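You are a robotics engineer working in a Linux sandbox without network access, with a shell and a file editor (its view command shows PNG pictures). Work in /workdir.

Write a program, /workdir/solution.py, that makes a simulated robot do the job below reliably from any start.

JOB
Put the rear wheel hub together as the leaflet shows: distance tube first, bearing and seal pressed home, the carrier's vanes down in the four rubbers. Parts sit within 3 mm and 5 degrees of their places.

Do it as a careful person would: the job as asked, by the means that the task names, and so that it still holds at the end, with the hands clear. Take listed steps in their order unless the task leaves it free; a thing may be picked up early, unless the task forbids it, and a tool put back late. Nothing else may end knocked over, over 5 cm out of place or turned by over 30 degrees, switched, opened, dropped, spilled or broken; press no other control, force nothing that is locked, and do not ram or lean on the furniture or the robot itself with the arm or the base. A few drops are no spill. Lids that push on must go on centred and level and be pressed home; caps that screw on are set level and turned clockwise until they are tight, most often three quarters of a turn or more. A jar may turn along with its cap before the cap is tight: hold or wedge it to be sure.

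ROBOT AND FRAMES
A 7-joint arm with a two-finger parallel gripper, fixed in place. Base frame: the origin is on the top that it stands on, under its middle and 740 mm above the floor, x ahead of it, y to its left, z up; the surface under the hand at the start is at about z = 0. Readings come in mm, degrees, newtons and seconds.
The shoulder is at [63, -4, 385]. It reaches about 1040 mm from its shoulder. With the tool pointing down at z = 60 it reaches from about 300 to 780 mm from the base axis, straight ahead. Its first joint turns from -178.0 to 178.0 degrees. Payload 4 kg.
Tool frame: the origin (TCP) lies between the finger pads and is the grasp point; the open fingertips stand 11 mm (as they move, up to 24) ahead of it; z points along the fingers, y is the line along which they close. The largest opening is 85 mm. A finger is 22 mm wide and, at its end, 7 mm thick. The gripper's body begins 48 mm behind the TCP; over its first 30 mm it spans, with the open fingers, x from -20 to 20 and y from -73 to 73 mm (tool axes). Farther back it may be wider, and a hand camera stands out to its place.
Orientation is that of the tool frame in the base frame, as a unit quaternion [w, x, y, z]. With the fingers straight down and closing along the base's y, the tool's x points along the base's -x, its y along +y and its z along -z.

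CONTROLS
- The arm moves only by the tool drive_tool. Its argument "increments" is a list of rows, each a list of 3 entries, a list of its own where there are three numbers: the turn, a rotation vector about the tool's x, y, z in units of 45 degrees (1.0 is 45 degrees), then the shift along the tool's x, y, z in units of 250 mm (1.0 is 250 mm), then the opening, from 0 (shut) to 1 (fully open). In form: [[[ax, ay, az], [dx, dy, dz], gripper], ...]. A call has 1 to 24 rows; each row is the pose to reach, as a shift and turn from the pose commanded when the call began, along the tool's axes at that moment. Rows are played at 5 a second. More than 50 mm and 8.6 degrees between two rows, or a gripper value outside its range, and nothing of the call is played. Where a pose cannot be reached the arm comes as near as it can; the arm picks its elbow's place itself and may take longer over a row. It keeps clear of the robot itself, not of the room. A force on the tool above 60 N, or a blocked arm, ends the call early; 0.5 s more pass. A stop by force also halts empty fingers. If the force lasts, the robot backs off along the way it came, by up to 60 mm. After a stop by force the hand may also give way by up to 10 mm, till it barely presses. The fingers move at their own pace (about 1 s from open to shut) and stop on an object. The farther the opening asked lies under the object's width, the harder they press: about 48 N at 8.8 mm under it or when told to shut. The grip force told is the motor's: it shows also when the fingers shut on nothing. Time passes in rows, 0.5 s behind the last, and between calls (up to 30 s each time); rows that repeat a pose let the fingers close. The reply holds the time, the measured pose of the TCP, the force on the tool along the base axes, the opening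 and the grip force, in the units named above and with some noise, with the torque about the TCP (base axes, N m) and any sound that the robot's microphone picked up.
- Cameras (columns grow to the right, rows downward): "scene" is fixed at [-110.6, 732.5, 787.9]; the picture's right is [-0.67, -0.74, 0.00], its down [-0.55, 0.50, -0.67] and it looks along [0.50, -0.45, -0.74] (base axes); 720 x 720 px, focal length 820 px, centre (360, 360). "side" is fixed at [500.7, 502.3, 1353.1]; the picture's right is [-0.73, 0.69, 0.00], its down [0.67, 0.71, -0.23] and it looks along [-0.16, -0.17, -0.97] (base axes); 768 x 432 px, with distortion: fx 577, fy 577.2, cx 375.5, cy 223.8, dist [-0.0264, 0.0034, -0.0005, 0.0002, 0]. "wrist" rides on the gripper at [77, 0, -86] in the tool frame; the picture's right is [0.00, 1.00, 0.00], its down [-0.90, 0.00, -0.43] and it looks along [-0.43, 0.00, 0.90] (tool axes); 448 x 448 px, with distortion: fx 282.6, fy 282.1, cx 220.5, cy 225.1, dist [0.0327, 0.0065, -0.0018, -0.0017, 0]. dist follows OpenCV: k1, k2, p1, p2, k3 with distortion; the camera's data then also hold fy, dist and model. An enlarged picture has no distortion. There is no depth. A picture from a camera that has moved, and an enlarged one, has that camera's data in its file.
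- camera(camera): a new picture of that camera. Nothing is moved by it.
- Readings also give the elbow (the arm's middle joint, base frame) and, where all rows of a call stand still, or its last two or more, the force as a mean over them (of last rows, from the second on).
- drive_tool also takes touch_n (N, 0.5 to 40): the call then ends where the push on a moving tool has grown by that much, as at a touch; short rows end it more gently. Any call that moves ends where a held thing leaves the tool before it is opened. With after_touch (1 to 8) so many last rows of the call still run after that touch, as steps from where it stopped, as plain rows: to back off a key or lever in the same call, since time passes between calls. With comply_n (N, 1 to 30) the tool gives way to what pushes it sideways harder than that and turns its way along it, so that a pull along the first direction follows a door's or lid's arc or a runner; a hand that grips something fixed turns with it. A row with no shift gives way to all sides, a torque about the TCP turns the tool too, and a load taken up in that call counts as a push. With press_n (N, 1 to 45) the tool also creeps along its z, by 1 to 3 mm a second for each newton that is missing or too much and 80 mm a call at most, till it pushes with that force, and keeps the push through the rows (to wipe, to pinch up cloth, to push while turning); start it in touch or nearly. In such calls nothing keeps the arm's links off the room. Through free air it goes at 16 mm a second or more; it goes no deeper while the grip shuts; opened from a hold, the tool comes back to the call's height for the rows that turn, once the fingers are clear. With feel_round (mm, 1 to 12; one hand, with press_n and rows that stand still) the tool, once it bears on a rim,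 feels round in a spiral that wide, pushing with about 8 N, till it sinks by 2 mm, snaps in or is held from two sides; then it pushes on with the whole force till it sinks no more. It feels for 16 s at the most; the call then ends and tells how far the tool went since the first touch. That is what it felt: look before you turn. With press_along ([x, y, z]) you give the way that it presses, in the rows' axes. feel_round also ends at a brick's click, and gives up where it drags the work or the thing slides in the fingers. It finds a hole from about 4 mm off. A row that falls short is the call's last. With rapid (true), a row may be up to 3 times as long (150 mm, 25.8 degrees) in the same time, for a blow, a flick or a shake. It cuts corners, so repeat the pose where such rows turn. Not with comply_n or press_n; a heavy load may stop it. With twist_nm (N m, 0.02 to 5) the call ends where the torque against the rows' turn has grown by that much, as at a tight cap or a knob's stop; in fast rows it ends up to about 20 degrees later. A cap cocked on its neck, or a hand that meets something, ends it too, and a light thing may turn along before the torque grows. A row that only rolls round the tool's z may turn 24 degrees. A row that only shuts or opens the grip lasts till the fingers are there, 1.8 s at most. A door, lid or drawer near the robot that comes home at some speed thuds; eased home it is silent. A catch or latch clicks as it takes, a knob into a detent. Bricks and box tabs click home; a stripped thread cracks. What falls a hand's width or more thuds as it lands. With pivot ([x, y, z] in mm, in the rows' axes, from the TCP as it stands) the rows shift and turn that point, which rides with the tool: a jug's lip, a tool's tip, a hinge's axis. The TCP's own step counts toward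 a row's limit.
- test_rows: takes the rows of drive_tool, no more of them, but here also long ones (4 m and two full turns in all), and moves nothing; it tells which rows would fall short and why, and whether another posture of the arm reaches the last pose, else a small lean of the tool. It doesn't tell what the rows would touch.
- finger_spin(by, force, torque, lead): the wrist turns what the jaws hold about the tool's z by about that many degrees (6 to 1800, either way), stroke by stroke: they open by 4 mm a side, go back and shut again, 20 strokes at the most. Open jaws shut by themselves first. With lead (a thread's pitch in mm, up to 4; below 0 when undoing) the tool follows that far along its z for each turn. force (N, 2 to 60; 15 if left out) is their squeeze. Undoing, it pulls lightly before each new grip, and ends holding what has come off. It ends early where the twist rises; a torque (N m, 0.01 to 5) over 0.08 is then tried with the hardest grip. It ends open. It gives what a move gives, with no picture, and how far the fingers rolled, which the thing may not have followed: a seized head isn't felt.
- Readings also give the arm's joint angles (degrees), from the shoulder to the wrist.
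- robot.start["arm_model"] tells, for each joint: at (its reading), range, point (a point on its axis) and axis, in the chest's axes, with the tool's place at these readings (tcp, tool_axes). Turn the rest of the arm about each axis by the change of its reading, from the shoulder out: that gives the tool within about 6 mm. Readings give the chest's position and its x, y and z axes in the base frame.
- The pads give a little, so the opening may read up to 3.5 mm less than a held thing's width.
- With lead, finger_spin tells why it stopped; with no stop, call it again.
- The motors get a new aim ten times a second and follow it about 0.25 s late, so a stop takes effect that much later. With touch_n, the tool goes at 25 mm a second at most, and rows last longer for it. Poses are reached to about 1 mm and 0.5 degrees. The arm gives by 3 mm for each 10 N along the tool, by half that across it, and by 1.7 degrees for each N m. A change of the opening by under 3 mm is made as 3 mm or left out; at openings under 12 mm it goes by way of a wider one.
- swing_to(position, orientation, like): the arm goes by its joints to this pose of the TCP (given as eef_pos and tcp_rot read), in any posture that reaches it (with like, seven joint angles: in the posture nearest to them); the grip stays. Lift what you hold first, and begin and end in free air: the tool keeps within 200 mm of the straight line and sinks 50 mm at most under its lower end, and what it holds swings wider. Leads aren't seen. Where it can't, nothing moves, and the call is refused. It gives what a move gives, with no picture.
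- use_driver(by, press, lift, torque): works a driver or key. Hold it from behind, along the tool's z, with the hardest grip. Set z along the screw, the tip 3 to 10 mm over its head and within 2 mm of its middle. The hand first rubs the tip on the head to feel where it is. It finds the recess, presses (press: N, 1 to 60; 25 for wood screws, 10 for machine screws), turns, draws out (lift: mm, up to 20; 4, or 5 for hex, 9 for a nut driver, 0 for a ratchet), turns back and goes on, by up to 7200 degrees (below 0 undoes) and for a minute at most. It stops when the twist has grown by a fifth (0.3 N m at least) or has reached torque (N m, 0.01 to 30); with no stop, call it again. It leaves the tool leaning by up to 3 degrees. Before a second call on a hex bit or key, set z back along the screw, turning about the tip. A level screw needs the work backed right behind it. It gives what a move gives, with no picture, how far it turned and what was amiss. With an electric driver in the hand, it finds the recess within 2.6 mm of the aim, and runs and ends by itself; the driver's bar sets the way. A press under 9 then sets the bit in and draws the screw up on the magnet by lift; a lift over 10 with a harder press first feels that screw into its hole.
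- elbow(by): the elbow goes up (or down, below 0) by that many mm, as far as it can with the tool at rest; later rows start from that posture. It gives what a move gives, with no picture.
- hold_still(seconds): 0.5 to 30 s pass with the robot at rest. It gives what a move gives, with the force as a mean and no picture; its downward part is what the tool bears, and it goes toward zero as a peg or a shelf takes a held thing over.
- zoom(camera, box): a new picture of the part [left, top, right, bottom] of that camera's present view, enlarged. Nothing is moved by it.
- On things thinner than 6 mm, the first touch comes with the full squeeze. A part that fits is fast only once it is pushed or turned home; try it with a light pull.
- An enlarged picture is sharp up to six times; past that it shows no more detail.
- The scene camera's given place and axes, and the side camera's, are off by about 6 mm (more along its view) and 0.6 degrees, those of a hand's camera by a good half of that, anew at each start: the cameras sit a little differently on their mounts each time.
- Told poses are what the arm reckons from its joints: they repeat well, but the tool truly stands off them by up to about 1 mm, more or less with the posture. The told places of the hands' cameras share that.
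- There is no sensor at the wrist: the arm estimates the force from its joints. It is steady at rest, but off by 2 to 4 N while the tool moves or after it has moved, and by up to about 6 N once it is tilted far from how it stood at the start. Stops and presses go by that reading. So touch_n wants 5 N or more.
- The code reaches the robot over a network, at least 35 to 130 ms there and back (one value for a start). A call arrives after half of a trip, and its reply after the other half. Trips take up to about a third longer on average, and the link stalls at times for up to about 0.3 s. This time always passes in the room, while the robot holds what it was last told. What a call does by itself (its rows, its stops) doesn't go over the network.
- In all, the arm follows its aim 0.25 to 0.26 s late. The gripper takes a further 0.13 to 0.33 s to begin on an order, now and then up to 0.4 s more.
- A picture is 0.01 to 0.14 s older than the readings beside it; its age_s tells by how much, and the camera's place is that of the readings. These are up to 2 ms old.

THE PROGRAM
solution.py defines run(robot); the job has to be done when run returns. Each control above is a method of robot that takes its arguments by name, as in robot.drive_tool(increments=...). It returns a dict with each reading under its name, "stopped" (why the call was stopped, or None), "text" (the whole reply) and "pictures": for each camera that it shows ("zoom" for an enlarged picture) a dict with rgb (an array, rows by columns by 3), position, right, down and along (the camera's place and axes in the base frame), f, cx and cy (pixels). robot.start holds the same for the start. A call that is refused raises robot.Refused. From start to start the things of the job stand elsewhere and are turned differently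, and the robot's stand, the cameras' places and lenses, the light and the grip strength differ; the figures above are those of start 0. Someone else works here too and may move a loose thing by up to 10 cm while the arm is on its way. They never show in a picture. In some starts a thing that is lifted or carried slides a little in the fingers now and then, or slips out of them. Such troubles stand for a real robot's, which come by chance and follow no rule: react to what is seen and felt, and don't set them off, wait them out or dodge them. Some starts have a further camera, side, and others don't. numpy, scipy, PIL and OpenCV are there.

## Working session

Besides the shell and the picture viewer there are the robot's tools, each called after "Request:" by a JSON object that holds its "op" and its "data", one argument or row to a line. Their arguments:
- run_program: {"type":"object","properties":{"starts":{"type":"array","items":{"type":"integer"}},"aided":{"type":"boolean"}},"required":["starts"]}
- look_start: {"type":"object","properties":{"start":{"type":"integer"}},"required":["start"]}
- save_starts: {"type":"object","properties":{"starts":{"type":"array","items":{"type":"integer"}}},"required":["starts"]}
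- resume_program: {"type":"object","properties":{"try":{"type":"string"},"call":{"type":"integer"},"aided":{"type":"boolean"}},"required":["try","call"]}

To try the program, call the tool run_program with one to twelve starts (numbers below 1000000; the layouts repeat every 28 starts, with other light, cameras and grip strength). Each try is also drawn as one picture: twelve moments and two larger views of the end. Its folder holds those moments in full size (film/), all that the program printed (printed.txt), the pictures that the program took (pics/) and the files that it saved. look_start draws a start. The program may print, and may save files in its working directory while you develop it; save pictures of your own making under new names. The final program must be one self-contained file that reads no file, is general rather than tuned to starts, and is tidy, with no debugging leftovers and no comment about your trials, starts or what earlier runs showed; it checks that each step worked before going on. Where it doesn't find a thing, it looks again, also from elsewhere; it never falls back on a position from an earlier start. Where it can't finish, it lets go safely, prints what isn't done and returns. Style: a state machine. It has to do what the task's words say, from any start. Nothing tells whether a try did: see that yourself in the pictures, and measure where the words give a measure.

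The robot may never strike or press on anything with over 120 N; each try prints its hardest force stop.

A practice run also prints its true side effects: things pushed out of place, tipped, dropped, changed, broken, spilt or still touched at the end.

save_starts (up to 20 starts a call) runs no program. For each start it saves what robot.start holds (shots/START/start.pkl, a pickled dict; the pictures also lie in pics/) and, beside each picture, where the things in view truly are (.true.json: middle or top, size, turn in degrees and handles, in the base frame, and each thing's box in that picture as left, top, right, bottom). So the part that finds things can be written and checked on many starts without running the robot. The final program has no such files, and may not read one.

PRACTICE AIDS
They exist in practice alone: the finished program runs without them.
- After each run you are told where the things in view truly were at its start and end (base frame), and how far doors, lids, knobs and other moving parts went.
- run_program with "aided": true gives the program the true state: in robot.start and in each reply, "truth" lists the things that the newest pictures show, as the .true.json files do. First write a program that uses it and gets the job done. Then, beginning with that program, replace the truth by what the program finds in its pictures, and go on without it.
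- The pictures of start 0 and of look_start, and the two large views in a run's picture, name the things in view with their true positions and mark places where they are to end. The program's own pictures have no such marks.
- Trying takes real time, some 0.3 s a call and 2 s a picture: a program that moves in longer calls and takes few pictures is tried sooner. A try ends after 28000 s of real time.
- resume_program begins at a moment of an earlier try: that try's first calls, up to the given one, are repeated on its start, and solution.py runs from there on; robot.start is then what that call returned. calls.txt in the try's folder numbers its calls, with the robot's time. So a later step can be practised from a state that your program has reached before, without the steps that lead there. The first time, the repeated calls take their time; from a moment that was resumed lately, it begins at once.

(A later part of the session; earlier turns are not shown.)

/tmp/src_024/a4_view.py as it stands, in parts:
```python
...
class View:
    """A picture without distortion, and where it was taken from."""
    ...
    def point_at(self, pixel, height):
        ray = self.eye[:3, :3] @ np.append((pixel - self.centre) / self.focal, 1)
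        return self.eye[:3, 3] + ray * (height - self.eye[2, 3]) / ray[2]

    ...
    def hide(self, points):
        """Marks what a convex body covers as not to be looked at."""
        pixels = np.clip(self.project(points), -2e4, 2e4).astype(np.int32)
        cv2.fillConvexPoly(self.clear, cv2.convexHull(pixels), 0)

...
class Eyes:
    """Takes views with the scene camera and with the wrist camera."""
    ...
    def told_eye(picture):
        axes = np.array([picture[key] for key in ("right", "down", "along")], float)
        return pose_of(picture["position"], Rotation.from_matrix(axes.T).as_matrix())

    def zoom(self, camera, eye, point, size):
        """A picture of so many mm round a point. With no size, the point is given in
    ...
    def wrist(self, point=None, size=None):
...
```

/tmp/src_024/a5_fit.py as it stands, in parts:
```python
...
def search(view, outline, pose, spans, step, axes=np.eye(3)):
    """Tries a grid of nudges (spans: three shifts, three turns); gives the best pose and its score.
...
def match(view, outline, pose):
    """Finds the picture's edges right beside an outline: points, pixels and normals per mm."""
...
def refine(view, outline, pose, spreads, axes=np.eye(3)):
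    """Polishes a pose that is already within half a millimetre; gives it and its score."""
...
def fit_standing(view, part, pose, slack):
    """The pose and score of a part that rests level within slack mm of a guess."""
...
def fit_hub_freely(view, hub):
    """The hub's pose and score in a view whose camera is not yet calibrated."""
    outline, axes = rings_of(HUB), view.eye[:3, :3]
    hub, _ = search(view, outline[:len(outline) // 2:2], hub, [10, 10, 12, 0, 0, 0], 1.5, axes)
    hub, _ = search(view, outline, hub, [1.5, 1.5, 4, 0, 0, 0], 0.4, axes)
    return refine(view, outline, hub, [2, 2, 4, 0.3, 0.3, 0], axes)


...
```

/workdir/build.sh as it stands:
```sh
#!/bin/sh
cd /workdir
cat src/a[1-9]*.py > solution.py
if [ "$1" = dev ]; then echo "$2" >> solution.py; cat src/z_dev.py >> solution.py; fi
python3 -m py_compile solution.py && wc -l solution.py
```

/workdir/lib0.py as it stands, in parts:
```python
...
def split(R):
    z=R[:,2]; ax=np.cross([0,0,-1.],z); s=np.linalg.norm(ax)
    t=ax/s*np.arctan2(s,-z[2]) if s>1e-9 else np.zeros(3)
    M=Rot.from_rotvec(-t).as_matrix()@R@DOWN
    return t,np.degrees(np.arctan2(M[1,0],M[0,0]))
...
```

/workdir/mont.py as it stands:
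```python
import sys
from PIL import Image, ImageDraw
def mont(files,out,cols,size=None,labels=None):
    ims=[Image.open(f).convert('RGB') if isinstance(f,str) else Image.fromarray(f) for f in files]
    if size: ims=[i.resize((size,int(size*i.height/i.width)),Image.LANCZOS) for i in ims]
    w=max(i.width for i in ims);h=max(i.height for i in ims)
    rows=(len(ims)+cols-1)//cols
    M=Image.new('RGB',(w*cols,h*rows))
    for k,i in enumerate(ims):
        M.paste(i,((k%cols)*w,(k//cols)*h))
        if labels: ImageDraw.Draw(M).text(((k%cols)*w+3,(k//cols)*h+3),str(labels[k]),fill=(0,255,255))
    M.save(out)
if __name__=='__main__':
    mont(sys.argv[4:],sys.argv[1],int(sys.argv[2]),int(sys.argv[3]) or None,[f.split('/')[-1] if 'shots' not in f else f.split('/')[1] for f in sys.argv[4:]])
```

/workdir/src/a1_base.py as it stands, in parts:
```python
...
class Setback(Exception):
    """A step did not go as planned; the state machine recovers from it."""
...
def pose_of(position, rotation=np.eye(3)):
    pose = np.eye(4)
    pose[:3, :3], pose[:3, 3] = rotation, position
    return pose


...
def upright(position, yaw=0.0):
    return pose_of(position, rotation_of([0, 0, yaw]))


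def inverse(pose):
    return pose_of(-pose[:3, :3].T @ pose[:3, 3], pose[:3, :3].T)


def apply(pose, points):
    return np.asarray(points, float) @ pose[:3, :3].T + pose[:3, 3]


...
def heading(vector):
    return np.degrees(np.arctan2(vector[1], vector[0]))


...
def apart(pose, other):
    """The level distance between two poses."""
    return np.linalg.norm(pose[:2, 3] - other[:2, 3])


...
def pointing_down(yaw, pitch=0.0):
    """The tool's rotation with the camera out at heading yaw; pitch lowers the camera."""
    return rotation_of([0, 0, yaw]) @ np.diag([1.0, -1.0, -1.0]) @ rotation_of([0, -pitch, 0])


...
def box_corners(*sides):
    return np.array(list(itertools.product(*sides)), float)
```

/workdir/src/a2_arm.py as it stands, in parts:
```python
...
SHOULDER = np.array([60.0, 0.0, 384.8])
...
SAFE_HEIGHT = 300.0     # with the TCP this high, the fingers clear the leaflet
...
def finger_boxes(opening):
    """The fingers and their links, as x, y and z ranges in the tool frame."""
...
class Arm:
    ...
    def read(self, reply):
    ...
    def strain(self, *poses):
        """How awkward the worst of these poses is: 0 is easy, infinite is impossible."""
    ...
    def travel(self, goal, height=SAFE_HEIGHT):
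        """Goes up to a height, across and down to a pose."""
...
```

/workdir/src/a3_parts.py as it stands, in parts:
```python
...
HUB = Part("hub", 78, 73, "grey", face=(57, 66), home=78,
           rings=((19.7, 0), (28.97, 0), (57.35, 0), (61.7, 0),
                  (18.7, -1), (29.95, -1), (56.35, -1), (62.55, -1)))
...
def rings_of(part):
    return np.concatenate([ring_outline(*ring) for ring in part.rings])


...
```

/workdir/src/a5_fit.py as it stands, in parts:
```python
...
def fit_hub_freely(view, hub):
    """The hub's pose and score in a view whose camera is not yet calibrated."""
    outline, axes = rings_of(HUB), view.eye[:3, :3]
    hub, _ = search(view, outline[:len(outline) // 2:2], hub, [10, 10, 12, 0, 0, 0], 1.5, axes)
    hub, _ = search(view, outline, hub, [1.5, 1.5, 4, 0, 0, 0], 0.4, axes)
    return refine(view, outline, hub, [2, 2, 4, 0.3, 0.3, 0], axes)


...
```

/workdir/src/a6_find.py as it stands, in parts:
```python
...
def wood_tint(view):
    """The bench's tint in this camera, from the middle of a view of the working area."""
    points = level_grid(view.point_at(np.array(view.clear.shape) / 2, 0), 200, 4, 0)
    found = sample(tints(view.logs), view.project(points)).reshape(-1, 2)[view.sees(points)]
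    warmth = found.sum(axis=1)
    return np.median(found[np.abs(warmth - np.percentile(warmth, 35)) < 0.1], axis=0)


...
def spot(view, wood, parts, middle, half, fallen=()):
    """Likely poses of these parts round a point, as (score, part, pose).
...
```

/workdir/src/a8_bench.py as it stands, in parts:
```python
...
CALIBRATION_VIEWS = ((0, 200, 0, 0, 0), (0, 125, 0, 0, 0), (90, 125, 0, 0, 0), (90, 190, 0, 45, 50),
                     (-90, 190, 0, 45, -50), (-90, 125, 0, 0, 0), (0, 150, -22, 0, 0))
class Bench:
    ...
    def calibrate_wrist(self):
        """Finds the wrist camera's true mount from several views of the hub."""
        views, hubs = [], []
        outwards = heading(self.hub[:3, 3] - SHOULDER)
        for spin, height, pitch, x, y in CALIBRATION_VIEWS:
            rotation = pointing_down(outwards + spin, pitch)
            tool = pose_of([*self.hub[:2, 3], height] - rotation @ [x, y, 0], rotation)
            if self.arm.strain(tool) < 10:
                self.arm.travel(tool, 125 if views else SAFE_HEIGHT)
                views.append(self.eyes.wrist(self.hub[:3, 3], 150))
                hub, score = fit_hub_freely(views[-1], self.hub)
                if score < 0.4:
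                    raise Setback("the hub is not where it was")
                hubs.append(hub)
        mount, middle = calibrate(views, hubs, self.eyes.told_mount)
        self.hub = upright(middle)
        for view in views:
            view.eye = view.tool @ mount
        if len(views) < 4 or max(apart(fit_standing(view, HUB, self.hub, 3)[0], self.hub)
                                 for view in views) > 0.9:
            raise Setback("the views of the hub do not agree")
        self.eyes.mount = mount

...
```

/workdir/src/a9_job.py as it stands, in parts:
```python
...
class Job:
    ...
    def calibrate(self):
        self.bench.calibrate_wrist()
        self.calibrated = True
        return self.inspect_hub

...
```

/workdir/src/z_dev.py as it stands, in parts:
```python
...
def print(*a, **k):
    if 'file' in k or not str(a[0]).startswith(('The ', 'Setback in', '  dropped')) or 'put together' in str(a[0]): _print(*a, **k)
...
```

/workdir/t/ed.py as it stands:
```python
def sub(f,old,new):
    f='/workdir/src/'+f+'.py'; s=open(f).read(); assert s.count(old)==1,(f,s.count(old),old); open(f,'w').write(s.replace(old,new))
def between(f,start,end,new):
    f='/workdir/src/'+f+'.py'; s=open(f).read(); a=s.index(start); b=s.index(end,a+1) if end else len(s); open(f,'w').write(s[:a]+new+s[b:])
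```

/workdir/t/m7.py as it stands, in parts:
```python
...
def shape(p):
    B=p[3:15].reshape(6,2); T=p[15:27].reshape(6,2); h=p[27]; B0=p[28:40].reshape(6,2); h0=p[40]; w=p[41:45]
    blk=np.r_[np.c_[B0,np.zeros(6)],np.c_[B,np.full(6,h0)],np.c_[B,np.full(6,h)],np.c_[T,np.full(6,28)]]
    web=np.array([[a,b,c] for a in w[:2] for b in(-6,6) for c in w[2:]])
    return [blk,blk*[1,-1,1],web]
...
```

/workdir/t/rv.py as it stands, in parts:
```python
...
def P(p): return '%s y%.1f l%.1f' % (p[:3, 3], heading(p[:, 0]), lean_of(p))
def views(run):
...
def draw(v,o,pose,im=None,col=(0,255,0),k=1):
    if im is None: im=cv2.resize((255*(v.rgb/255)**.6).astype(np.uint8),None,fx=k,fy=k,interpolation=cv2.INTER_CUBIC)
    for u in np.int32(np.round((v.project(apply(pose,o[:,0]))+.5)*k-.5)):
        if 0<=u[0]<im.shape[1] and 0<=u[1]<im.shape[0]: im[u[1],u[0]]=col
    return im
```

View /tmp/m.png

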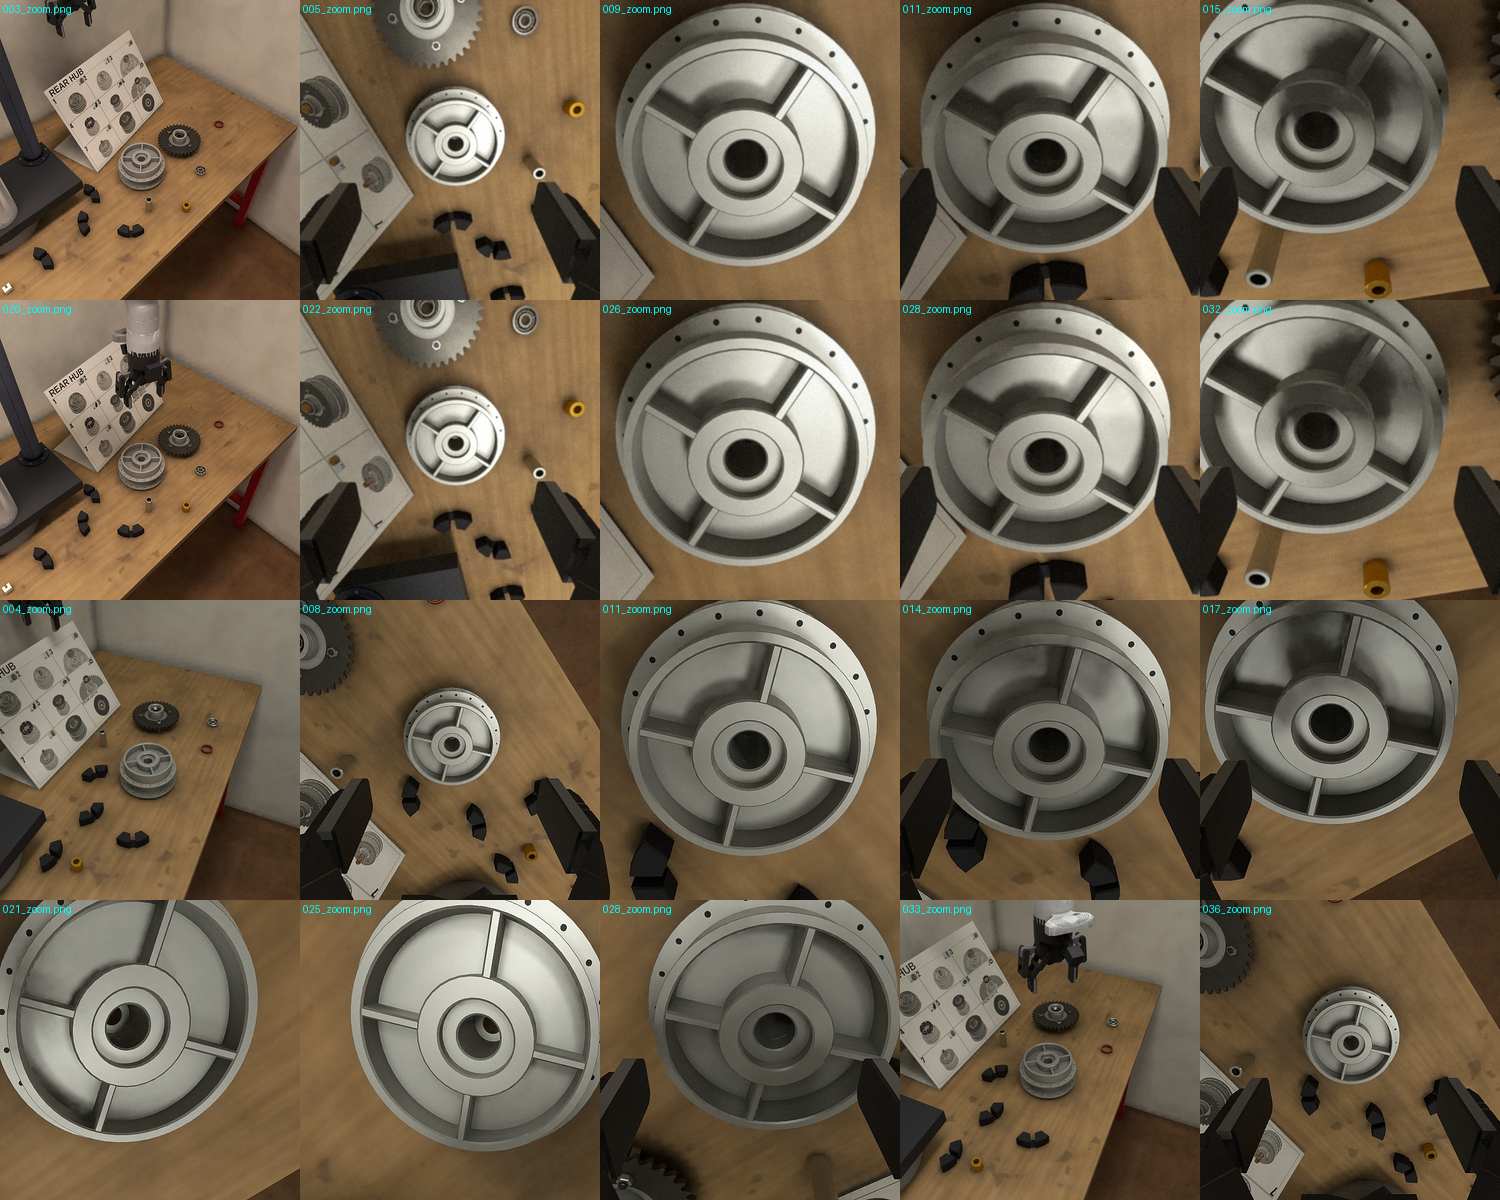

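```bash
cd /workdir && cat > t/margins.py <<'EOF'
import glob,re,sys,collections,numpy as np
D=collections.defaultdict(list)
for pre in sys.argv[1:]:
  for f in sorted(glob.glob('/workdir/runs/%s*/log.txt'%pre)):
    st=''
    for l in open(f):
        m=re.match(r'\s*[\d.]+ ([A-Z_]+) ',l)
        if m: st=m.group(1)
        m=re.search(r'(fit_standing|fit_held) ([a-z ]+) \[.* s([-\d.]+) .*(f\d+)',l)
        if m: D[(st,m.group(1),m.group(2))].append((float(m.group(3)),f.split('/')[-2][:3]+'_'+f.split('start')[1].split('/')[0]+m.group(4)))
for k,v in sorted(D.items()):
    v.sort(); s=np.array([a for a,_ in v])
    print(k,len(v),'pct 1,5,25,50:',np.round(np.percentile(s,[1,5,25,50]),2),v[:4])
EOF
python3 t/margins.py 025 026 034 043 | cut -c1-250
```

```text
('ALIGN', 'fit_held', 'bearing') 47 pct 1,5,25,50: [0.54 0.55 0.59 0.62] [(0.54, '034_88f037'), (0.54, '043_171f021'), (0.55, '025_39f021'), (0.55, '025_40f024')]
('ALIGN', 'fit_held', 'collar') 50 pct 1,5,25,50: [0.71 0.73 0.78 0.8 ] [(0.71, '025_40f080'), (0.72, '025_40f082'), (0.73, '034_93f082'), (0.74, '026_66f085')]
('ALIGN', 'fit_held', 'distance tube') 47 pct 1,5,25,50: [0.53 0.55 0.62 0.67] [(0.53, '026_65f013'), (0.54, '026_63f013'), (0.55, '043_172f013'), (0.56, '043_168f012')]
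('ALIGN', 'fit_held', 'dust seal') 46 pct 1,5,25,50: [0.62 0.65 0.68 0.71] [(0.61, '025_40f069'), (0.63, '034_93f074'), (0.65, '025_39f106'), (0.65, '025_58f074')]
('ALIGN', 'fit_held', 'rubber') 193 pct 1,5,25,50: [0.67 0.72 0.79 0.84] [(0.64, '025_56f028'), (0.67, '026_84f028'), (0.67, '043_168f028'), (0.68, '026_64f060')]
('ALIGN', 'fit_held', 'sprocket carrier') 50 pct 1,5,25,50: [0.31 0.43 0.58 0.6 ] [(0.28, '034_97f068'), (0.34, '025_39f086'), (0.42, '034_87f058'), (0.45, '025_38f117')]
('ALIGN', 'fit_standing', 'dust seal') 25 pct 1,5,25,50: [0.69 0.7  0.75 0.77] [(0.69, '034_93f084'), (0.7, '043_172f087'), (0.71, '043_176f108'), (0.73, '043_177f131')]
('ALIGN', 'fit_standing', 'hub') 335 pct 1,5,25,50: [0.52 0.54 0.58 0.6 ] [(0.5, '034_87f057'), (0.51, '026_68f057'), (0.52, '025_40f060'), (0.52, '034_97f038')]
('ALIGN', 'fit_standing', 'hub with its carrier') 96 pct 1,5,25,50: [0.43 0.44 0.5  0.55] [(0.41, '043_179f107'), (0.43, '025_39f107'), (0.43, '025_40f070'), (0.43, '026_62f071')]
('APPROACH', 'fit_standing', 'bearing') 116 pct 1,5,25,50: [0.   0.55 0.64 0.67] [(0.0, '043_172f023'), (0.0, '043_174f019'), (0.01, '026_61f019'), (0.01, '043_170f020')]
('APPROACH', 'fit_standing', 'collar') 98 pct 1,5,25,50: [0.01 0.72 0.77 0.81] [(0.0, '025_40f074'), (0.01, '043_171f099'), (0.72, '025_40f078'), (0.72, '025_41f075')]
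('APPROACH', 'fit_standing', 'distance tube') 98 pct 1,5,25,50: [0.72 0.73 0.77 0.81] [(0.72, '025_59f010'), (0.72, '026_84f010'), (0.72, '043_171f010'), (0.73, '025_56f010')]
('APPROACH', 'fit_standing', 'dust seal') 126 pct 1,5,25,50: [0.64 0.67 0.72 0.76] [(0.61, '034_112f063'), (0.63, '025_58f072'), (0.65, '026_64f104'), (0.66, '025_58f068')]
('APPROACH', 'fit_standing', 'rubber') 472 pct 1,5,25,50: [0.07 0.87 0.9  0.91] [(0.0, '026_65f031'), (0.01, '025_38f037'), (0.03, '025_30f040'), (0.05, '025_60f027')]
('APPROACH', 'fit_standing', 'sprocket carrier') 110 pct 1,5,25,50: [0.1  0.53 0.57 0.62] [(0.05, '034_94f062'), (0.06, '034_95f060'), (0.52, '025_39f083'), (0.52, '025_56f086')]
('CALIBRATE', 'fit_standing', 'hub') 325 pct 1,5,25,50: [0.54 0.57 0.62 0.66] [(0.51, '025_39f006'), (0.51, '025_40f006'), (0.53, '034_97f006'), (0.54, '026_84f001')]
('CARRY', 'fit_held', 'bearing') 47 pct 1,5,25,50: [0.57 0.6  0.64 0.66] [(0.56, '025_40f023'), (0.58, '043_177f027'), (0.6, '043_172f028'), (0.61, '025_39f020')]
('CARRY', 'fit_held', 'collar') 47 pct 1,5,25,50: [0.72 0.76 0.79 0.81] [(0.69, '026_66f084'), (0.75, '034_112f072'), (0.76, '043_171f128'), (0.77, '034_91f077')]
('CARRY', 'fit_held', 'distance tube') 48 pct 1,5,25,50: [0.55 0.57 0.64 0.7 ] [(0.55, '025_59f012'), (0.55, '034_87f012'), (0.57, '043_168f011'), (0.57, '043_171f012')]
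('CARRY', 'fit_held', 'dust seal') 46 pct 1,5,25,50: [0.65 0.66 0.69 0.71] [(0.65, '025_58f073'), (0.65, '026_64f105'), (0.66, '025_40f068'), (0.66, '034_112f064')]
('CARRY', 'fit_held', 'rubber') 192 pct 1,5,25,50: [0.77 0.81 0.89 0.91] [(0.75, '026_84f041'), (0.77, '025_41f053'), (0.77, '025_4f028'), (0.77, '026_65f036')]
('CARRY', 'fit_held', 'sprocket carrier') 49 pct 1,5,25,50: [0.34 0.52 0.58 0.63] [(0.22, '034_97f069'), (0.47, '025_38f118'), (0.51, '025_59f056'), (0.53, '034_87f056')]
('FIND_PART', 'fit_standing', 'bearing') 67 pct 1,5,25,50: [0.5  0.51 0.6  0.72] [(0.49, '025_40f017'), (0.5, '043_170f017'), (0.51, '043_177f021'), (0.51, '043_177f022')]
('FIND_PART', 'fit_standing', 'collar') 52 pct 1,5,25,50: [0.25 0.76 0.83 0.89] [(0.22, '043_171f118'), (0.27, '034_87f083'), (0.75, '043_171f101'), (0.76, '043_172f081')]
('FIND_PART', 'fit_standing', 'distance tube') 53 pct 1,5,25,50: [0.04 0.34 0.78 0.84] [(0.03, '034_88f016'), (0.04, '034_88f018'), (0.32, '034_88f017'), (0.35, '034_88f015')]
('FIND_PART', 'fit_standing', 'dust seal') 69 pct 1,5,25,50: [0.38 0.4  0.66 0.81] [(0.37, '025_30f073'), (0.38, '025_30f081'), (0.38, '025_38f132'), (0.4, '025_30f079')]
('FIND_PART', 'fit_standing', 'rubber') 458 pct 1,5,25,50: [0.2  0.23 0.44 0.92] [(0.15, '025_39f063'), (0.17, '034_88f090'), (0.18, '043_171f061'), (0.18, '043_171f062')]
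('FIND_PART', 'fit_standing', 'sprocket carrier') 59 pct 1,5,25,50: [0.13 0.47 0.57 0.61] [(0.12, '025_57f071'), (0.14, '034_97f062'), (0.22, '043_174f061'), (0.5, '025_40f056')]
('INSPECT_HUB', 'fit_standing', 'bearing') 48 pct 1,5,25,50: [0.68 0.83 0.92 0.94] [(0.59, '043_176f021'), (0.79, '043_177f031'), (0.81, '034_97f025'), (0.88, '025_39f024')]
('INSPECT_HUB', 'fit_standing', 'collar') 56 pct 1,5,25,50: [0.42 0.68 0.86 0.94] [(0.41, '025_56f114'), (0.42, '025_56f112'), (0.45, '025_56f116'), (0.75, '043_179f114')]
('INSPECT_HUB', 'fit_standing', 'distance tube') 50 pct 1,5,25,50: [0.43 0.69 0.89 0.91] [(0.43, '043_179f013'), (0.43, '043_179f021'), (0.58, '034_88f014'), (0.82, '034_93f016')]
('INSPECT_HUB', 'fit_standing', 'dust seal') 49 pct 1,5,25,50: [0.61 0.62 0.79 0.83] [(0.61, '034_97f091'), (0.62, '034_97f093'), (0.62, '034_97f097'), (0.63, '034_97f095')]
('INSPECT_HUB', 'fit_standing', 'hub') 466 pct 1,5,25,50: [0.15 0.16 0.57 0.6 ] [(0.14, '025_40f062'), (0.15, '025_38f121'), (0.15, '025_41f063'), (0.15, '025_4f063')]
('INSPECT_HUB', 'fit_standing', 'hub with its carrier') 179 pct 1,5,25,50: [0.7  0.72 0.77 0.81] [(0.69, '025_40f075'), (0.7, '025_40f071'), (0.7, '025_40f084'), (0.7, '034_93f085')]
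('INSPECT_HUB', 'fit_standing', 'sprocket carrier') 48 pct 1,5,25,50: [0.19 0.71 0.77 0.81] [(0.19, '043_169f061'), (0.2, '043_169f067'), (0.71, '025_39f089'), (0.72, '025_33f061')]
```

View /workdir/runs/046_start50/film.png

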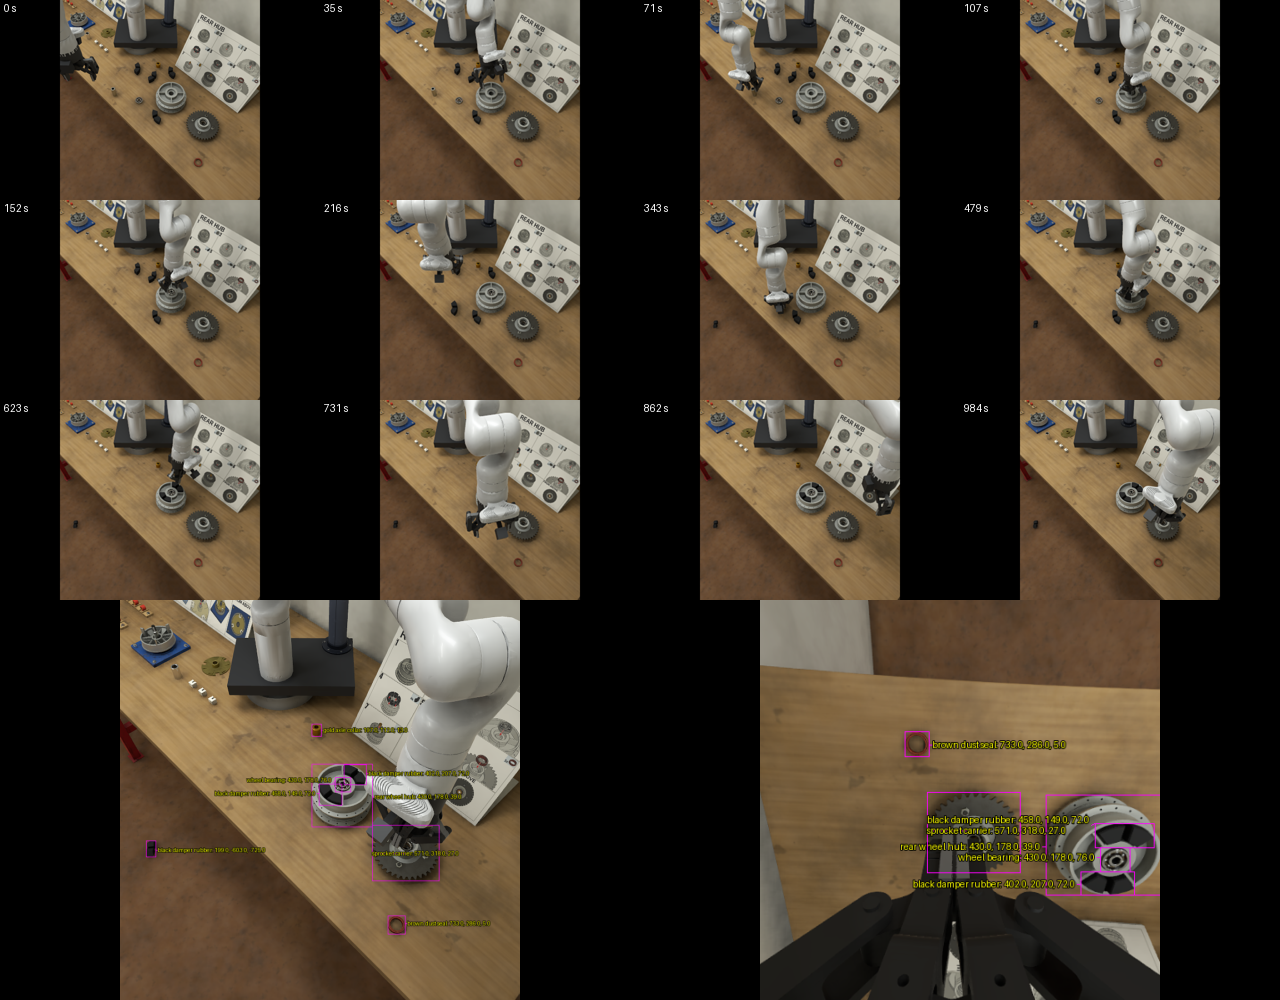

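```bash
cd /workdir && cat > t/cal47.py <<'EOF'
from rv import *
import json
def load(f):
    j=json.load(open(f[:-4]+'.json')); j['rgb']=np.array(Image.open(f).convert('RGB')); return View(j,Eyes.told_eye(j))
ims=[]
for run,hub,ns in (('046_start47',(159,407),(9,11,15)),('046_start49',(377,-258),(11,14,17,21,25,28))):
    for n in ns:
        v=load('/workdir/runs/%s/pics/%03d_zoom.png'%(run,n)); g=upright([*hub,78])
        p,s=fit_hub_freely(v,g); print(run,n,P(p),round(s,2))
        Image.fromarray(draw(v,rings_of(HUB),p)).save('/tmp/c_%s_%d.png'%(run[-2:],n)); ims.append('/tmp/c_%s_%d.png'%(run[-2:],n))
os.system('python3 /workdir/mont.py /tmp/m.png 3 448 '+' '.join(ims))
EOF
cd t && python3 cal47.py
```

```text
046_start47 9 [158.31 411.69  77.36] y-0.0 l0.1 0.69
046_start47 11 [158.48 411.05  77.6 ] y-0.0 l0.2 0.61
046_start47 15 [153.09 406.56  77.51] y0.0 l0.1 0.57
046_start49 11 [ 377.35 -263.37   72.21] y0.0 l0.1 0.72
046_start49 14 [ 377.22 -263.2    72.35] y0.0 l0.1 0.66
046_start49 17 [ 380.37 -256.95   72.33] y0.0 l0.0 0.71
046_start49 21 [ 380.4  -256.77   72.69] y0.0 l0.1 0.74
046_start49 25 [ 370.81 -260.17   72.57] y-0.0 l0.1 0.71
046_start49 28 [ 370.75 -259.87   72.4 ] y-0.0 l0.1 0.6
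```

View /tmp/m.png

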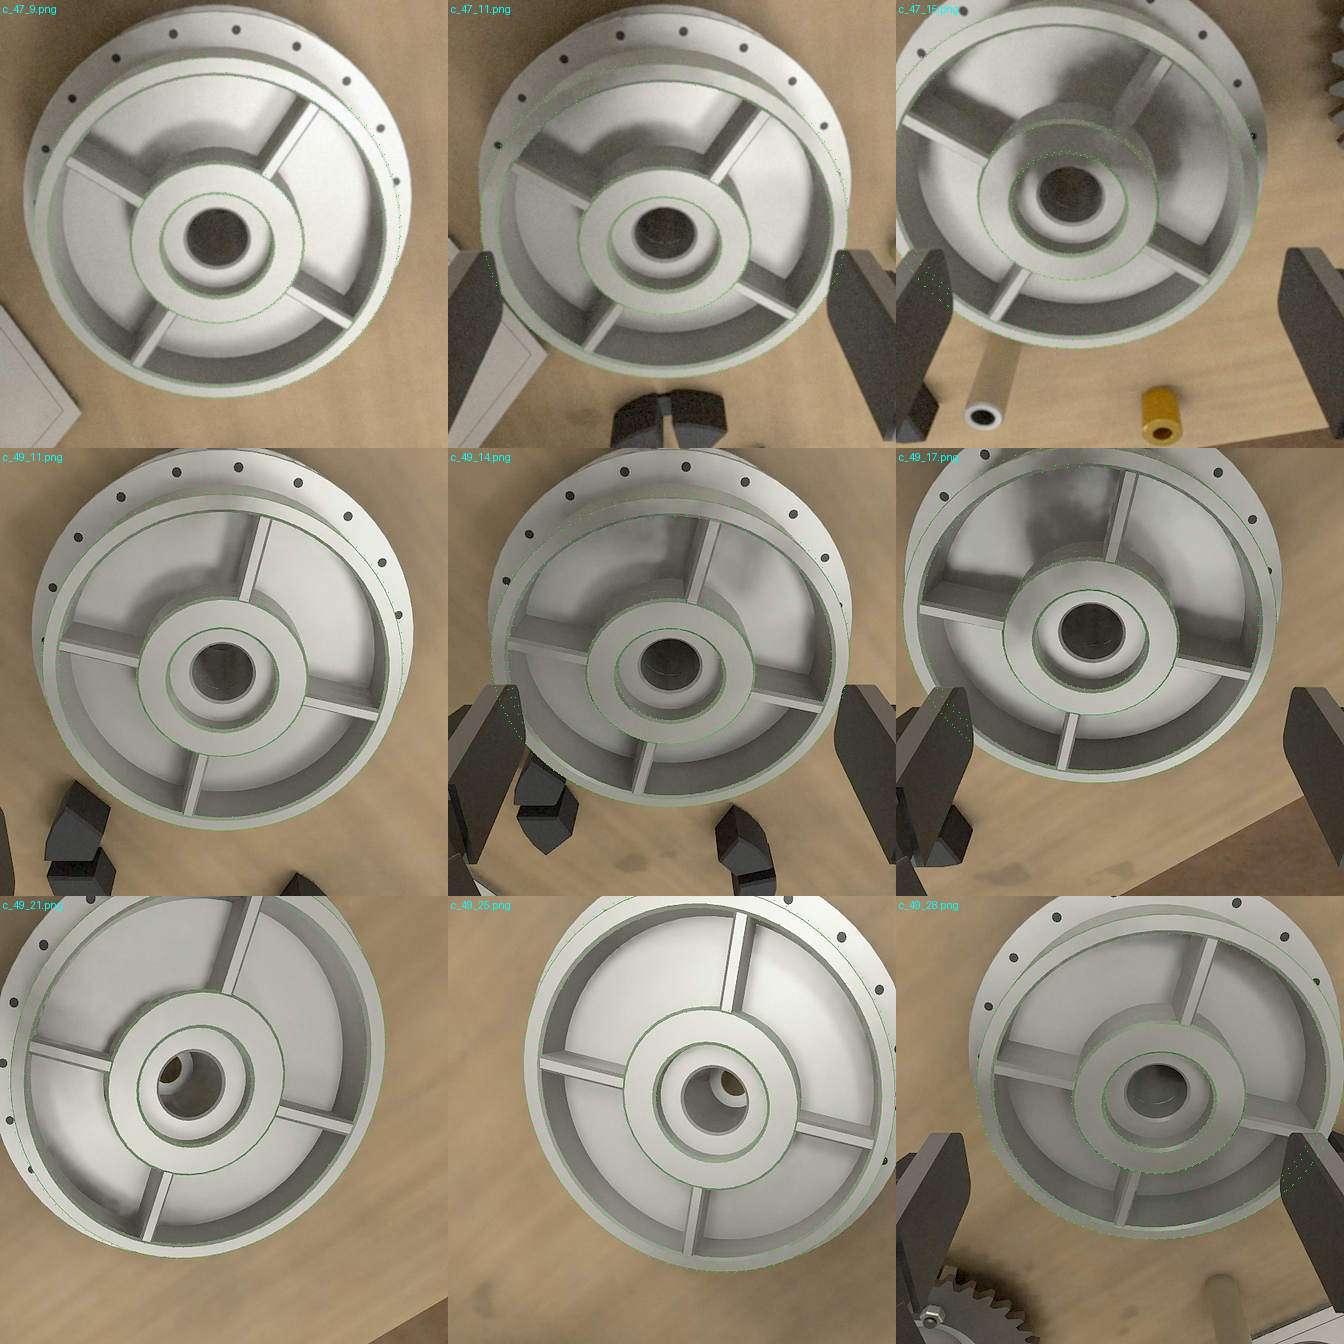

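```bash
cd /workdir/t && cat > cal47b.py <<'EOF'
from rv import *
import json
def load(f):
    j=json.load(open(f[:-4]+'.json')); j['rgb']=np.array(Image.open(f).convert('RGB')); return View(j,Eyes.told_eye(j))
def wide(view, hub):
    outline, axes = rings_of(HUB), view.eye[:3, :3]
    hub, _ = search(view, outline[:len(outline) // 2:2], hub, [21, 21, 21, 0, 0, 0], 1.5, axes)
    hub, _ = search(view, outline, hub, [1.5, 1.5, 4, 0, 0, 0], 0.4, axes)
    return refine(view, outline, hub, [2, 2, 4, 0.3, 0.3, 0], axes)
for run,hub,n0,ns in (('046_start47',(159,407),5,(9,11,15)),('046_start49',(377,-258),8,(11,14,17,21,25,28))):
    v=load('/workdir/runs/%s/pics/%03d_zoom.png'%(run,n0))
    s,_,g=spot(v,wood_tint(v),[HUB],np.array([*hub,78.]),140)[0]; print('guess',P(g),s)
    for n in ns:
        v=load('/workdir/runs/%s/pics/%03d_zoom.png'%(run,n))
        p,s=fit_hub_freely(v,g); t0=time.time(); q,s2=wide(v,g)
        print(run,n,P(p),round(s,2),'| wide',P(q),round(s2,2),'off in cam',v.eye[:3,:3].T@(q-g)[:3,3],'t %.2f'%(time.time()-t0))
EOF
python3 cal47b.py
```

```text
guess [163. 419.  78.] y0.0 l0.0 0.4749575
046_start47 9 [158.31 411.69  77.36] y-0.0 l0.1 0.69 | wide [158.31 411.69  77.36] y-0.0 l0.1 0.69 off in cam [-2.83  7.13  4.12] t 0.64
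046_start47 11 [158.48 411.05  77.61] y-0.0 l0.2 0.61 | wide [158.48 411.05  77.61] y-0.0 l0.2 0.61 off in cam [-2.52  7.76  4.15] t 0.42
046_start47 15 [152.95 408.74  78.33] y-0.0 l0.1 0.25 | wide [153.09 406.55  77.52] y0.0 l0.1 0.57 off in cam [-14.44  -6.23  -2.47] t 0.45
guess [ 381. -266.   78.] y0.0 l0.0 0.4488782
046_start49 11 [ 377.35 -263.37   72.2 ] y0.0 l0.1 0.72 | wide [ 377.35 -263.37   72.2 ] y0.0 l0.1 0.72 off in cam [0.27 1.54 7.17] t 0.56
046_start49 14 [ 377.21 -263.2    72.36] y0.0 l0.1 0.66 | wide [ 377.21 -263.2    72.36] y0.0 l0.1 0.66 off in cam [0.23 1.8  7.12] t 0.45
046_start49 17 [ 380.36 -256.96   72.32] y0.0 l0.0 0.71 | wide [ 380.36 -256.96   72.32] y0.0 l0.0 0.71 off in cam [-6.29 -8.35  2.27] t 0.45
046_start49 21 [ 380.4  -256.76   72.7 ] y0.0 l0.1 0.74 | wide [ 380.4  -256.76   72.7 ] y0.0 l0.1 0.74 off in cam [-6.3  -8.4   1.89] t 0.57
046_start49 25 [ 370.81 -260.17   72.57] y-0.0 l0.1 0.71 | wide [ 370.81 -260.17   72.57] y-0.0 l0.1 0.71 off in cam [11.6  -4.07  4.03] t 0.46
046_start49 28 [ 370.75 -259.88   72.4 ] y-0.0 l0.1 0.6 | wide [ 370.74 -259.88   72.41] y-0.0 l0.1 0.6 off in cam [11.84 -3.97  4.25] t 0.45
```

```bash
cd /workdir && cat > /tmp/e4.py <<'EOF'
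exec(open('/workdir/t/ed.py').read())
sub('a5_fit','hub, [10, 10, 12, 0, 0, 0], 1.5, axes)','hub, [21, 21, 21, 0, 0, 0], 1.5, axes)')
between('a8_bench','''        views, hubs = [], []
        outwards''','''        mount, middle = calibrate(''','''        views, hubs, misses = [], [], 0
        outwards = heading(self.hub[:3, 3] - SHOULDER)
        for spin, height, pitch, x, y in CALIBRATION_VIEWS:
            rotation = pointing_down(outwards + spin, pitch)
            tool = pose_of([*self.hub[:2, 3], height] - rotation @ [x, y, 0], rotation)
            if self.arm.strain(tool) < 10:
                self.arm.travel(tool, 125 if views else SAFE_HEIGHT)
                view = self.eyes.wrist(self.hub[:3, 3], 150)
                hub, score = fit_hub_freely(view, self.hub)
                if score > 0.4:
                    views.append(view)
                    hubs.append(hub)
                elif (misses := misses + 1) > 1:
                    raise Setback("the hub is not where it was")
''')
EOF
python3 /tmp/e4.py; cat runs/046_start44/pics/002_wrist.json; cat runs/046_start44/pics/0*zoom.json | head -c 1200; ls runs/046_start44/pics/*zoom.png | head -22 | tr '\n' ' '; nproc
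```

```text
{"position": [399.0, 95.0, 447.3], "right": [-0.0027, 1.0, 0.0008], "down": [0.9009, 0.002, 0.434], "along": [0.434, 0.0018, -0.9009], "f": 282.6, "cx": 220.5, "cy": 225.1, "fy": 282.1, "dist": [0.0327, 0.0065, -0.0018, -0.0017, 0], "model": "radial", "age_s": 0.03}{"position": [1084.9, -38.1, 913.6], "right": [0.0495, 0.9988, 0.0], "down": [0.7972, -0.0395, -0.6024], "along": [-0.6017, 0.0298, -0.7982], "f": 623.9, "cx": 360.0, "cy": 360.0, "age_s": 0.087}{"position": [616.5, 140.2, 390.9], "right": [0.2496, -0.9684, -0.0004], "down": [-0.9058, -0.2336, 0.3537], "along": [-0.3425, -0.0879, -0.9354], "f": 360.6, "cx": 223.4, "cy": 224.5, "age_s": 0.045}{"position": [586.6, 136.2, 284.7], "right": [0.2562, -0.9666, -0.0034], "down": [-0.8727, -0.2328, 0.4292], "along": [-0.4157, -0.107, -0.9032], "f": 656.5, "cx": 222.7, "cy": 283.4, "age_s": 0.05}{"position": [586.3, 136.0, 209.7], "right": [0.2569, -0.9665, -0.004], "down": [-0.8722, -0.2335, 0.4298], "along": [-0.4163, -0.107, -0.9029], "f": 453.9, "cx": 223.1, "cy": 188.5, "age_s": 0.029}{"position": [492.3, 191.5, 209.3], "right": [0.9675, 0.253, 0.0025], "down": [0.2271, -0.8725, 0.4325], "along": [0.1116, -0.4179, -0.9016], "f": 453.5, "cx": 221.4, "cy": 189.7, "age_s": 0.043}{"position": [455.7, 135.0, 274.6], "right": [0.9672, 0.2542, -0.0009], "down": [0.2297, -0.8725, 0.4313], "along": [0.1088, -0.4174, -0.9022], "f": 574.0, "cx": 73.8, "cy": 392.6, "age_s": 0.028}{"position": [471.runs/046_start44/pics/003_zoom.png runs/046_start44/pics/006_zoom.png runs/046_start44/pics/009_zoom.png runs/046_start44/pics/011_zoom.png runs/046_start44/pics/015_zoom.png runs/046_start44/pics/017_zoom.png runs/046_start44/pics/021_zoom.png runs/046_start44/pics/024_zoom.png runs/046_start44/pics/027_zoom.png runs/046_start44/pics/032_zoom.png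 runs/046_start44/pics/035_zoom.png runs/046_start44/pics/041_zoom.png runs/046_start44/pics/043_zoom.png runs/046_start44/pics/047_zoom.png runs/046_start44/pics/049_zoom.png runs/046_start44/pics/053_zoom.png runs/046_start44/pics/055_zoom.png runs/046_start44/pics/058_zoom.png runs/046_start44/pics/061_zoom.png runs/046_start44/pics/065_zoom.png runs/046_start44/pics/066_zoom.png runs/046_start44/pics/067_zoom.png 2
```

```bash
cd /workdir/t && cat > calall.py <<'EOF'
from rv import *
import json
def load(f):
    j=json.load(open(f[:-4]+'.json')); j['rgb']=np.array(Image.open(f).convert('RGB')); return View(j,Eyes.told_eye(j))
M=pose_of([77,0,-86],Rotation.from_matrix(np.array([[0,1,0],[-0.902,0,-0.431],[-0.431,0,0.902]]).T).as_matrix())
for d in sorted(sum((glob.glob('/workdir/runs/%s*'%a) for a in sys.argv[1:]),[])):
    F=sorted(glob.glob(d+'/pics/*zoom.png'))[:14]; V=[load(f) for f in F]
    first=next(i for i,v in enumerate(V) if v.rgb.shape[0]==448 and 270<v.eye[2,3]<295)
    v=V[first-1]; s,_,g=spot(v,wood_tint(v),[HUB],v.point_at(np.array([224,224.]),78),140)[0]
    vs=[]
    for v in V[first:first+7]:
        if v.eye[2,3]>300: break
        v.tool=v.eye@inverse(M)
        for box in finger_boxes(85): v.hide(apply(v.tool,box_corners(*box)))
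        vs.append(v)
    R=[fit_hub_freely(v,g) for v in vs]
    off=np.abs([v.eye[:3,:3].T@(r[0]-g)[:3,3] for v,r in zip(vs,R)]).max(0)
    ok=[(v,r[0]) for v,r in zip(vs,R) if r[1]>0.4]
    mount,mid=calibrate([a for a,b in ok],[b for a,b in ok],M)
    for v in vs: v.eye=v.tool@mount
    print(d.split('/')[-1],'guess off',(g[:2,3]-mid[:2]),'max off',off,'min s %.2f'%min(r[1] for r in R),'res',np.array([apart(fit_standing(v,HUB,upright(mid),3)[0],upright(mid)) for v,_ in ok]),'mount',(inverse(M)@mount)[:3,3],flush=True)
EOF
timeout 550 python3 calall.py 046 045 044
```

```text
044_start14 guess off [-1.75 -0.85] max off [2.93 1.9  5.03] min s 0.59 res [0.14 0.1  0.09 0.07 0.01 0.12] mount [-1.19  0.03 -4.1 ]
044_start15 guess off [5.9 6.7] max off [9.12 6.61 7.55] min s 0.56 res [0.05 0.05 0.1  0.03 0.06 0.05 0.63] mount [ 1.49  2.54 -4.37]
044_start16 guess off [1.04 0.71] max off [2.34 1.09 2.41] min s 0.56 res [0.07 0.2  0.27 0.09 0.23 0.13 0.18] mount [1.67 0.48 2.08]
044_start17 guess off [0.55 0.28] max off [ 4.44 17.05  6.08] min s 0.05 res [0.02] mount [ 0.05 -0.21  1.11]
044_start18 guess off [ 0.07 -0.56] max off [1.1  1.09 5.44] min s 0.58 res [0.1  0.07 0.18 0.04 0.04 0.07 0.29] mount [-0.7  -0.69 -4.92]
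044_start19 guess off [-0.54  5.51] max off [ 8.01  7.26 10.16] min s 0.56 res [0.19 0.08 0.09 0.21 0.15 0.13 0.3 ] mount [ 3.3  -1.35 -7.67]
044_start20 guess off [1.35 3.01] max off [5.09 6.64 1.29] min s 0.63 res [0.14 0.03 0.08 0.05 0.09 0.29 0.35] mount [ 2.38 -3.66 -0.09]
045_start21 guess off [2.75 1.93] max off [3.01 3.06 2.7 ] min s 0.57 res [0.08 0.25 0.11 0.13 0.01 0.31 0.14] mount [ 0.77  0.54 -0.73]
045_start22 guess off [2.79 2.36] max off [4.78 2.63 1.61] min s 0.63 res [0.19 0.13 0.04 0.08 0.05 0.37 0.19] mount [ 0.89 -0.09  0.19]
045_start23 guess off [3.54 0.25] max off [5.12 3.89 2.57] min s 0.59 res [0.03 0.14 0.07 0.11 0.07 0.15 0.34] mount [ 0.4   2.94 -1.01]
045_start24 guess off [10.52  4.49] max off [12.83  8.41 11.16] min s 0.57 res [0.29 0.6  0.03 0.2  0.05 0.31 0.1 ] mount [-1.39  2.63 -6.69]
045_start25 guess off [3.94 0.08] max off [6.33 3.45 5.31] min s 0.59 res [0.14 0.13 0.04 0.19 0.09 0.14] mount [2.98 1.7  4.35]
045_start26 guess off [0.53 8.66] max off [11.07  6.85  5.38] min s 0.62 res [0.46 0.23 0.04 0.04 0.06 0.09 0.03] mount [1.64 2.17 3.02]
045_start27 guess off [6.93 0.28] max off [9.7  6.15 6.23] min s 0.57 res [0.24 0.04 0.32 0.2  0.12 0.1  0.45] mount [-2.85  0.94 -3.23]
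046_start42 guess off [ 1.36 -0.85] max off [2.23 1.52 2.36] min s 0.58 res [0.02 0.14 0.03 0.12 0.09 0.09] mount [ 0.42  1.84 -1.75]
046_start43 guess off [ 0.24 -1.13] max off [2.65 1.78 1.07] min s 0.60 res [0.22 0.03 0.05 0.05 0.11 0.07] mount [-2.84  1.7   0.36]
046_start44 guess off [ 6.   -4.03] max off [8.1  6.79 4.05] min s 0.58 res [0.46 0.23 0.13 0.09 0.07 0.14 1.35] mount [-2.52  0.84 -1.5 ]
046_start45 guess off [3.78 0.33] max off [4.21 2.77 4.77] min s 0.62 res [0.29 0.07 0.03 0.12 0.14 0.17 0.13] mount [-0.42  1.54 -3.39]
046_start46 guess off [ 9.52 -1.94] max off [13.86  6.18 13.87] min s 0.54 res [0.03 0.   0.02] mount [  4.59   3.41 -10.15]
046_start47 guess off [ 5.46 12.83] max off [14.55  7.85  4.21] min s 0.60 res [0.05 0.09 0.01] mount [0.2  3.5  2.08]
046_start48 guess off [8.47 4.86] max off [13.54  7.65  2.33] min s 0.65 res [0.19 0.11 0.12 0.09 0.08 0.02 0.3 ] mount [3.96 3.09 2.16]
046_start49 guess off [ 4.56 -7.27] max off [11.03  8.66  6.82] min s 0.63 res [0.12 0.07 0.03 0.09 0.04 0.18] mount [-2.78  5.77 -3.18]
046_start50 guess off [0.76 2.51] max off [2.73 2.75 3.58] min s 0.61 res [0.15 0.15 0.07 0.11 0.04 0.05 0.63] mount [0.16 1.26 2.62]
046_start51 guess off [ 0.72 -1.11] max off [1.26 2.52 3.93] min s 0.57 res [0.2  0.06 0.15 0.04 0.06 0.07 0.46] mount [ 0.64 -1.12 -3.26]
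046_start53 guess off [ 8.9  -6.35] max off [13.48  7.17 11.54] min s 0.62 res [0.12 0.19 0.09 0.18 0.17 0.45] mount [-1.89  2.61 -6.56]
046_start54 guess off [0.49 6.94] max off [8.86 5.89 3.82] min s 0.62 res [0.   0.24 0.08 0.03 0.2  0.1  0.27] mount [ 1.57  0.55 -0.69]
```

```bash
cd /workdir && cat > /tmp/e5.py <<'EOF'
exec(open('/workdir/t/ed.py').read())
sub('a8_bench','''        if len(views) < 4 or max(apart(fit_standing(view, HUB, self.hub, 3)[0], self.hub)
                                 for view in views) > 0.9:
''','''        if len(views) < 4 or np.mean([apart(fit_standing(view, HUB, self.hub, 3)[0], self.hub)
                                      for view in views]) > 0.6:
''')
EOF
python3 /tmp/e5.py; ./build.sh dev
```

```text
2053 solution.py
```

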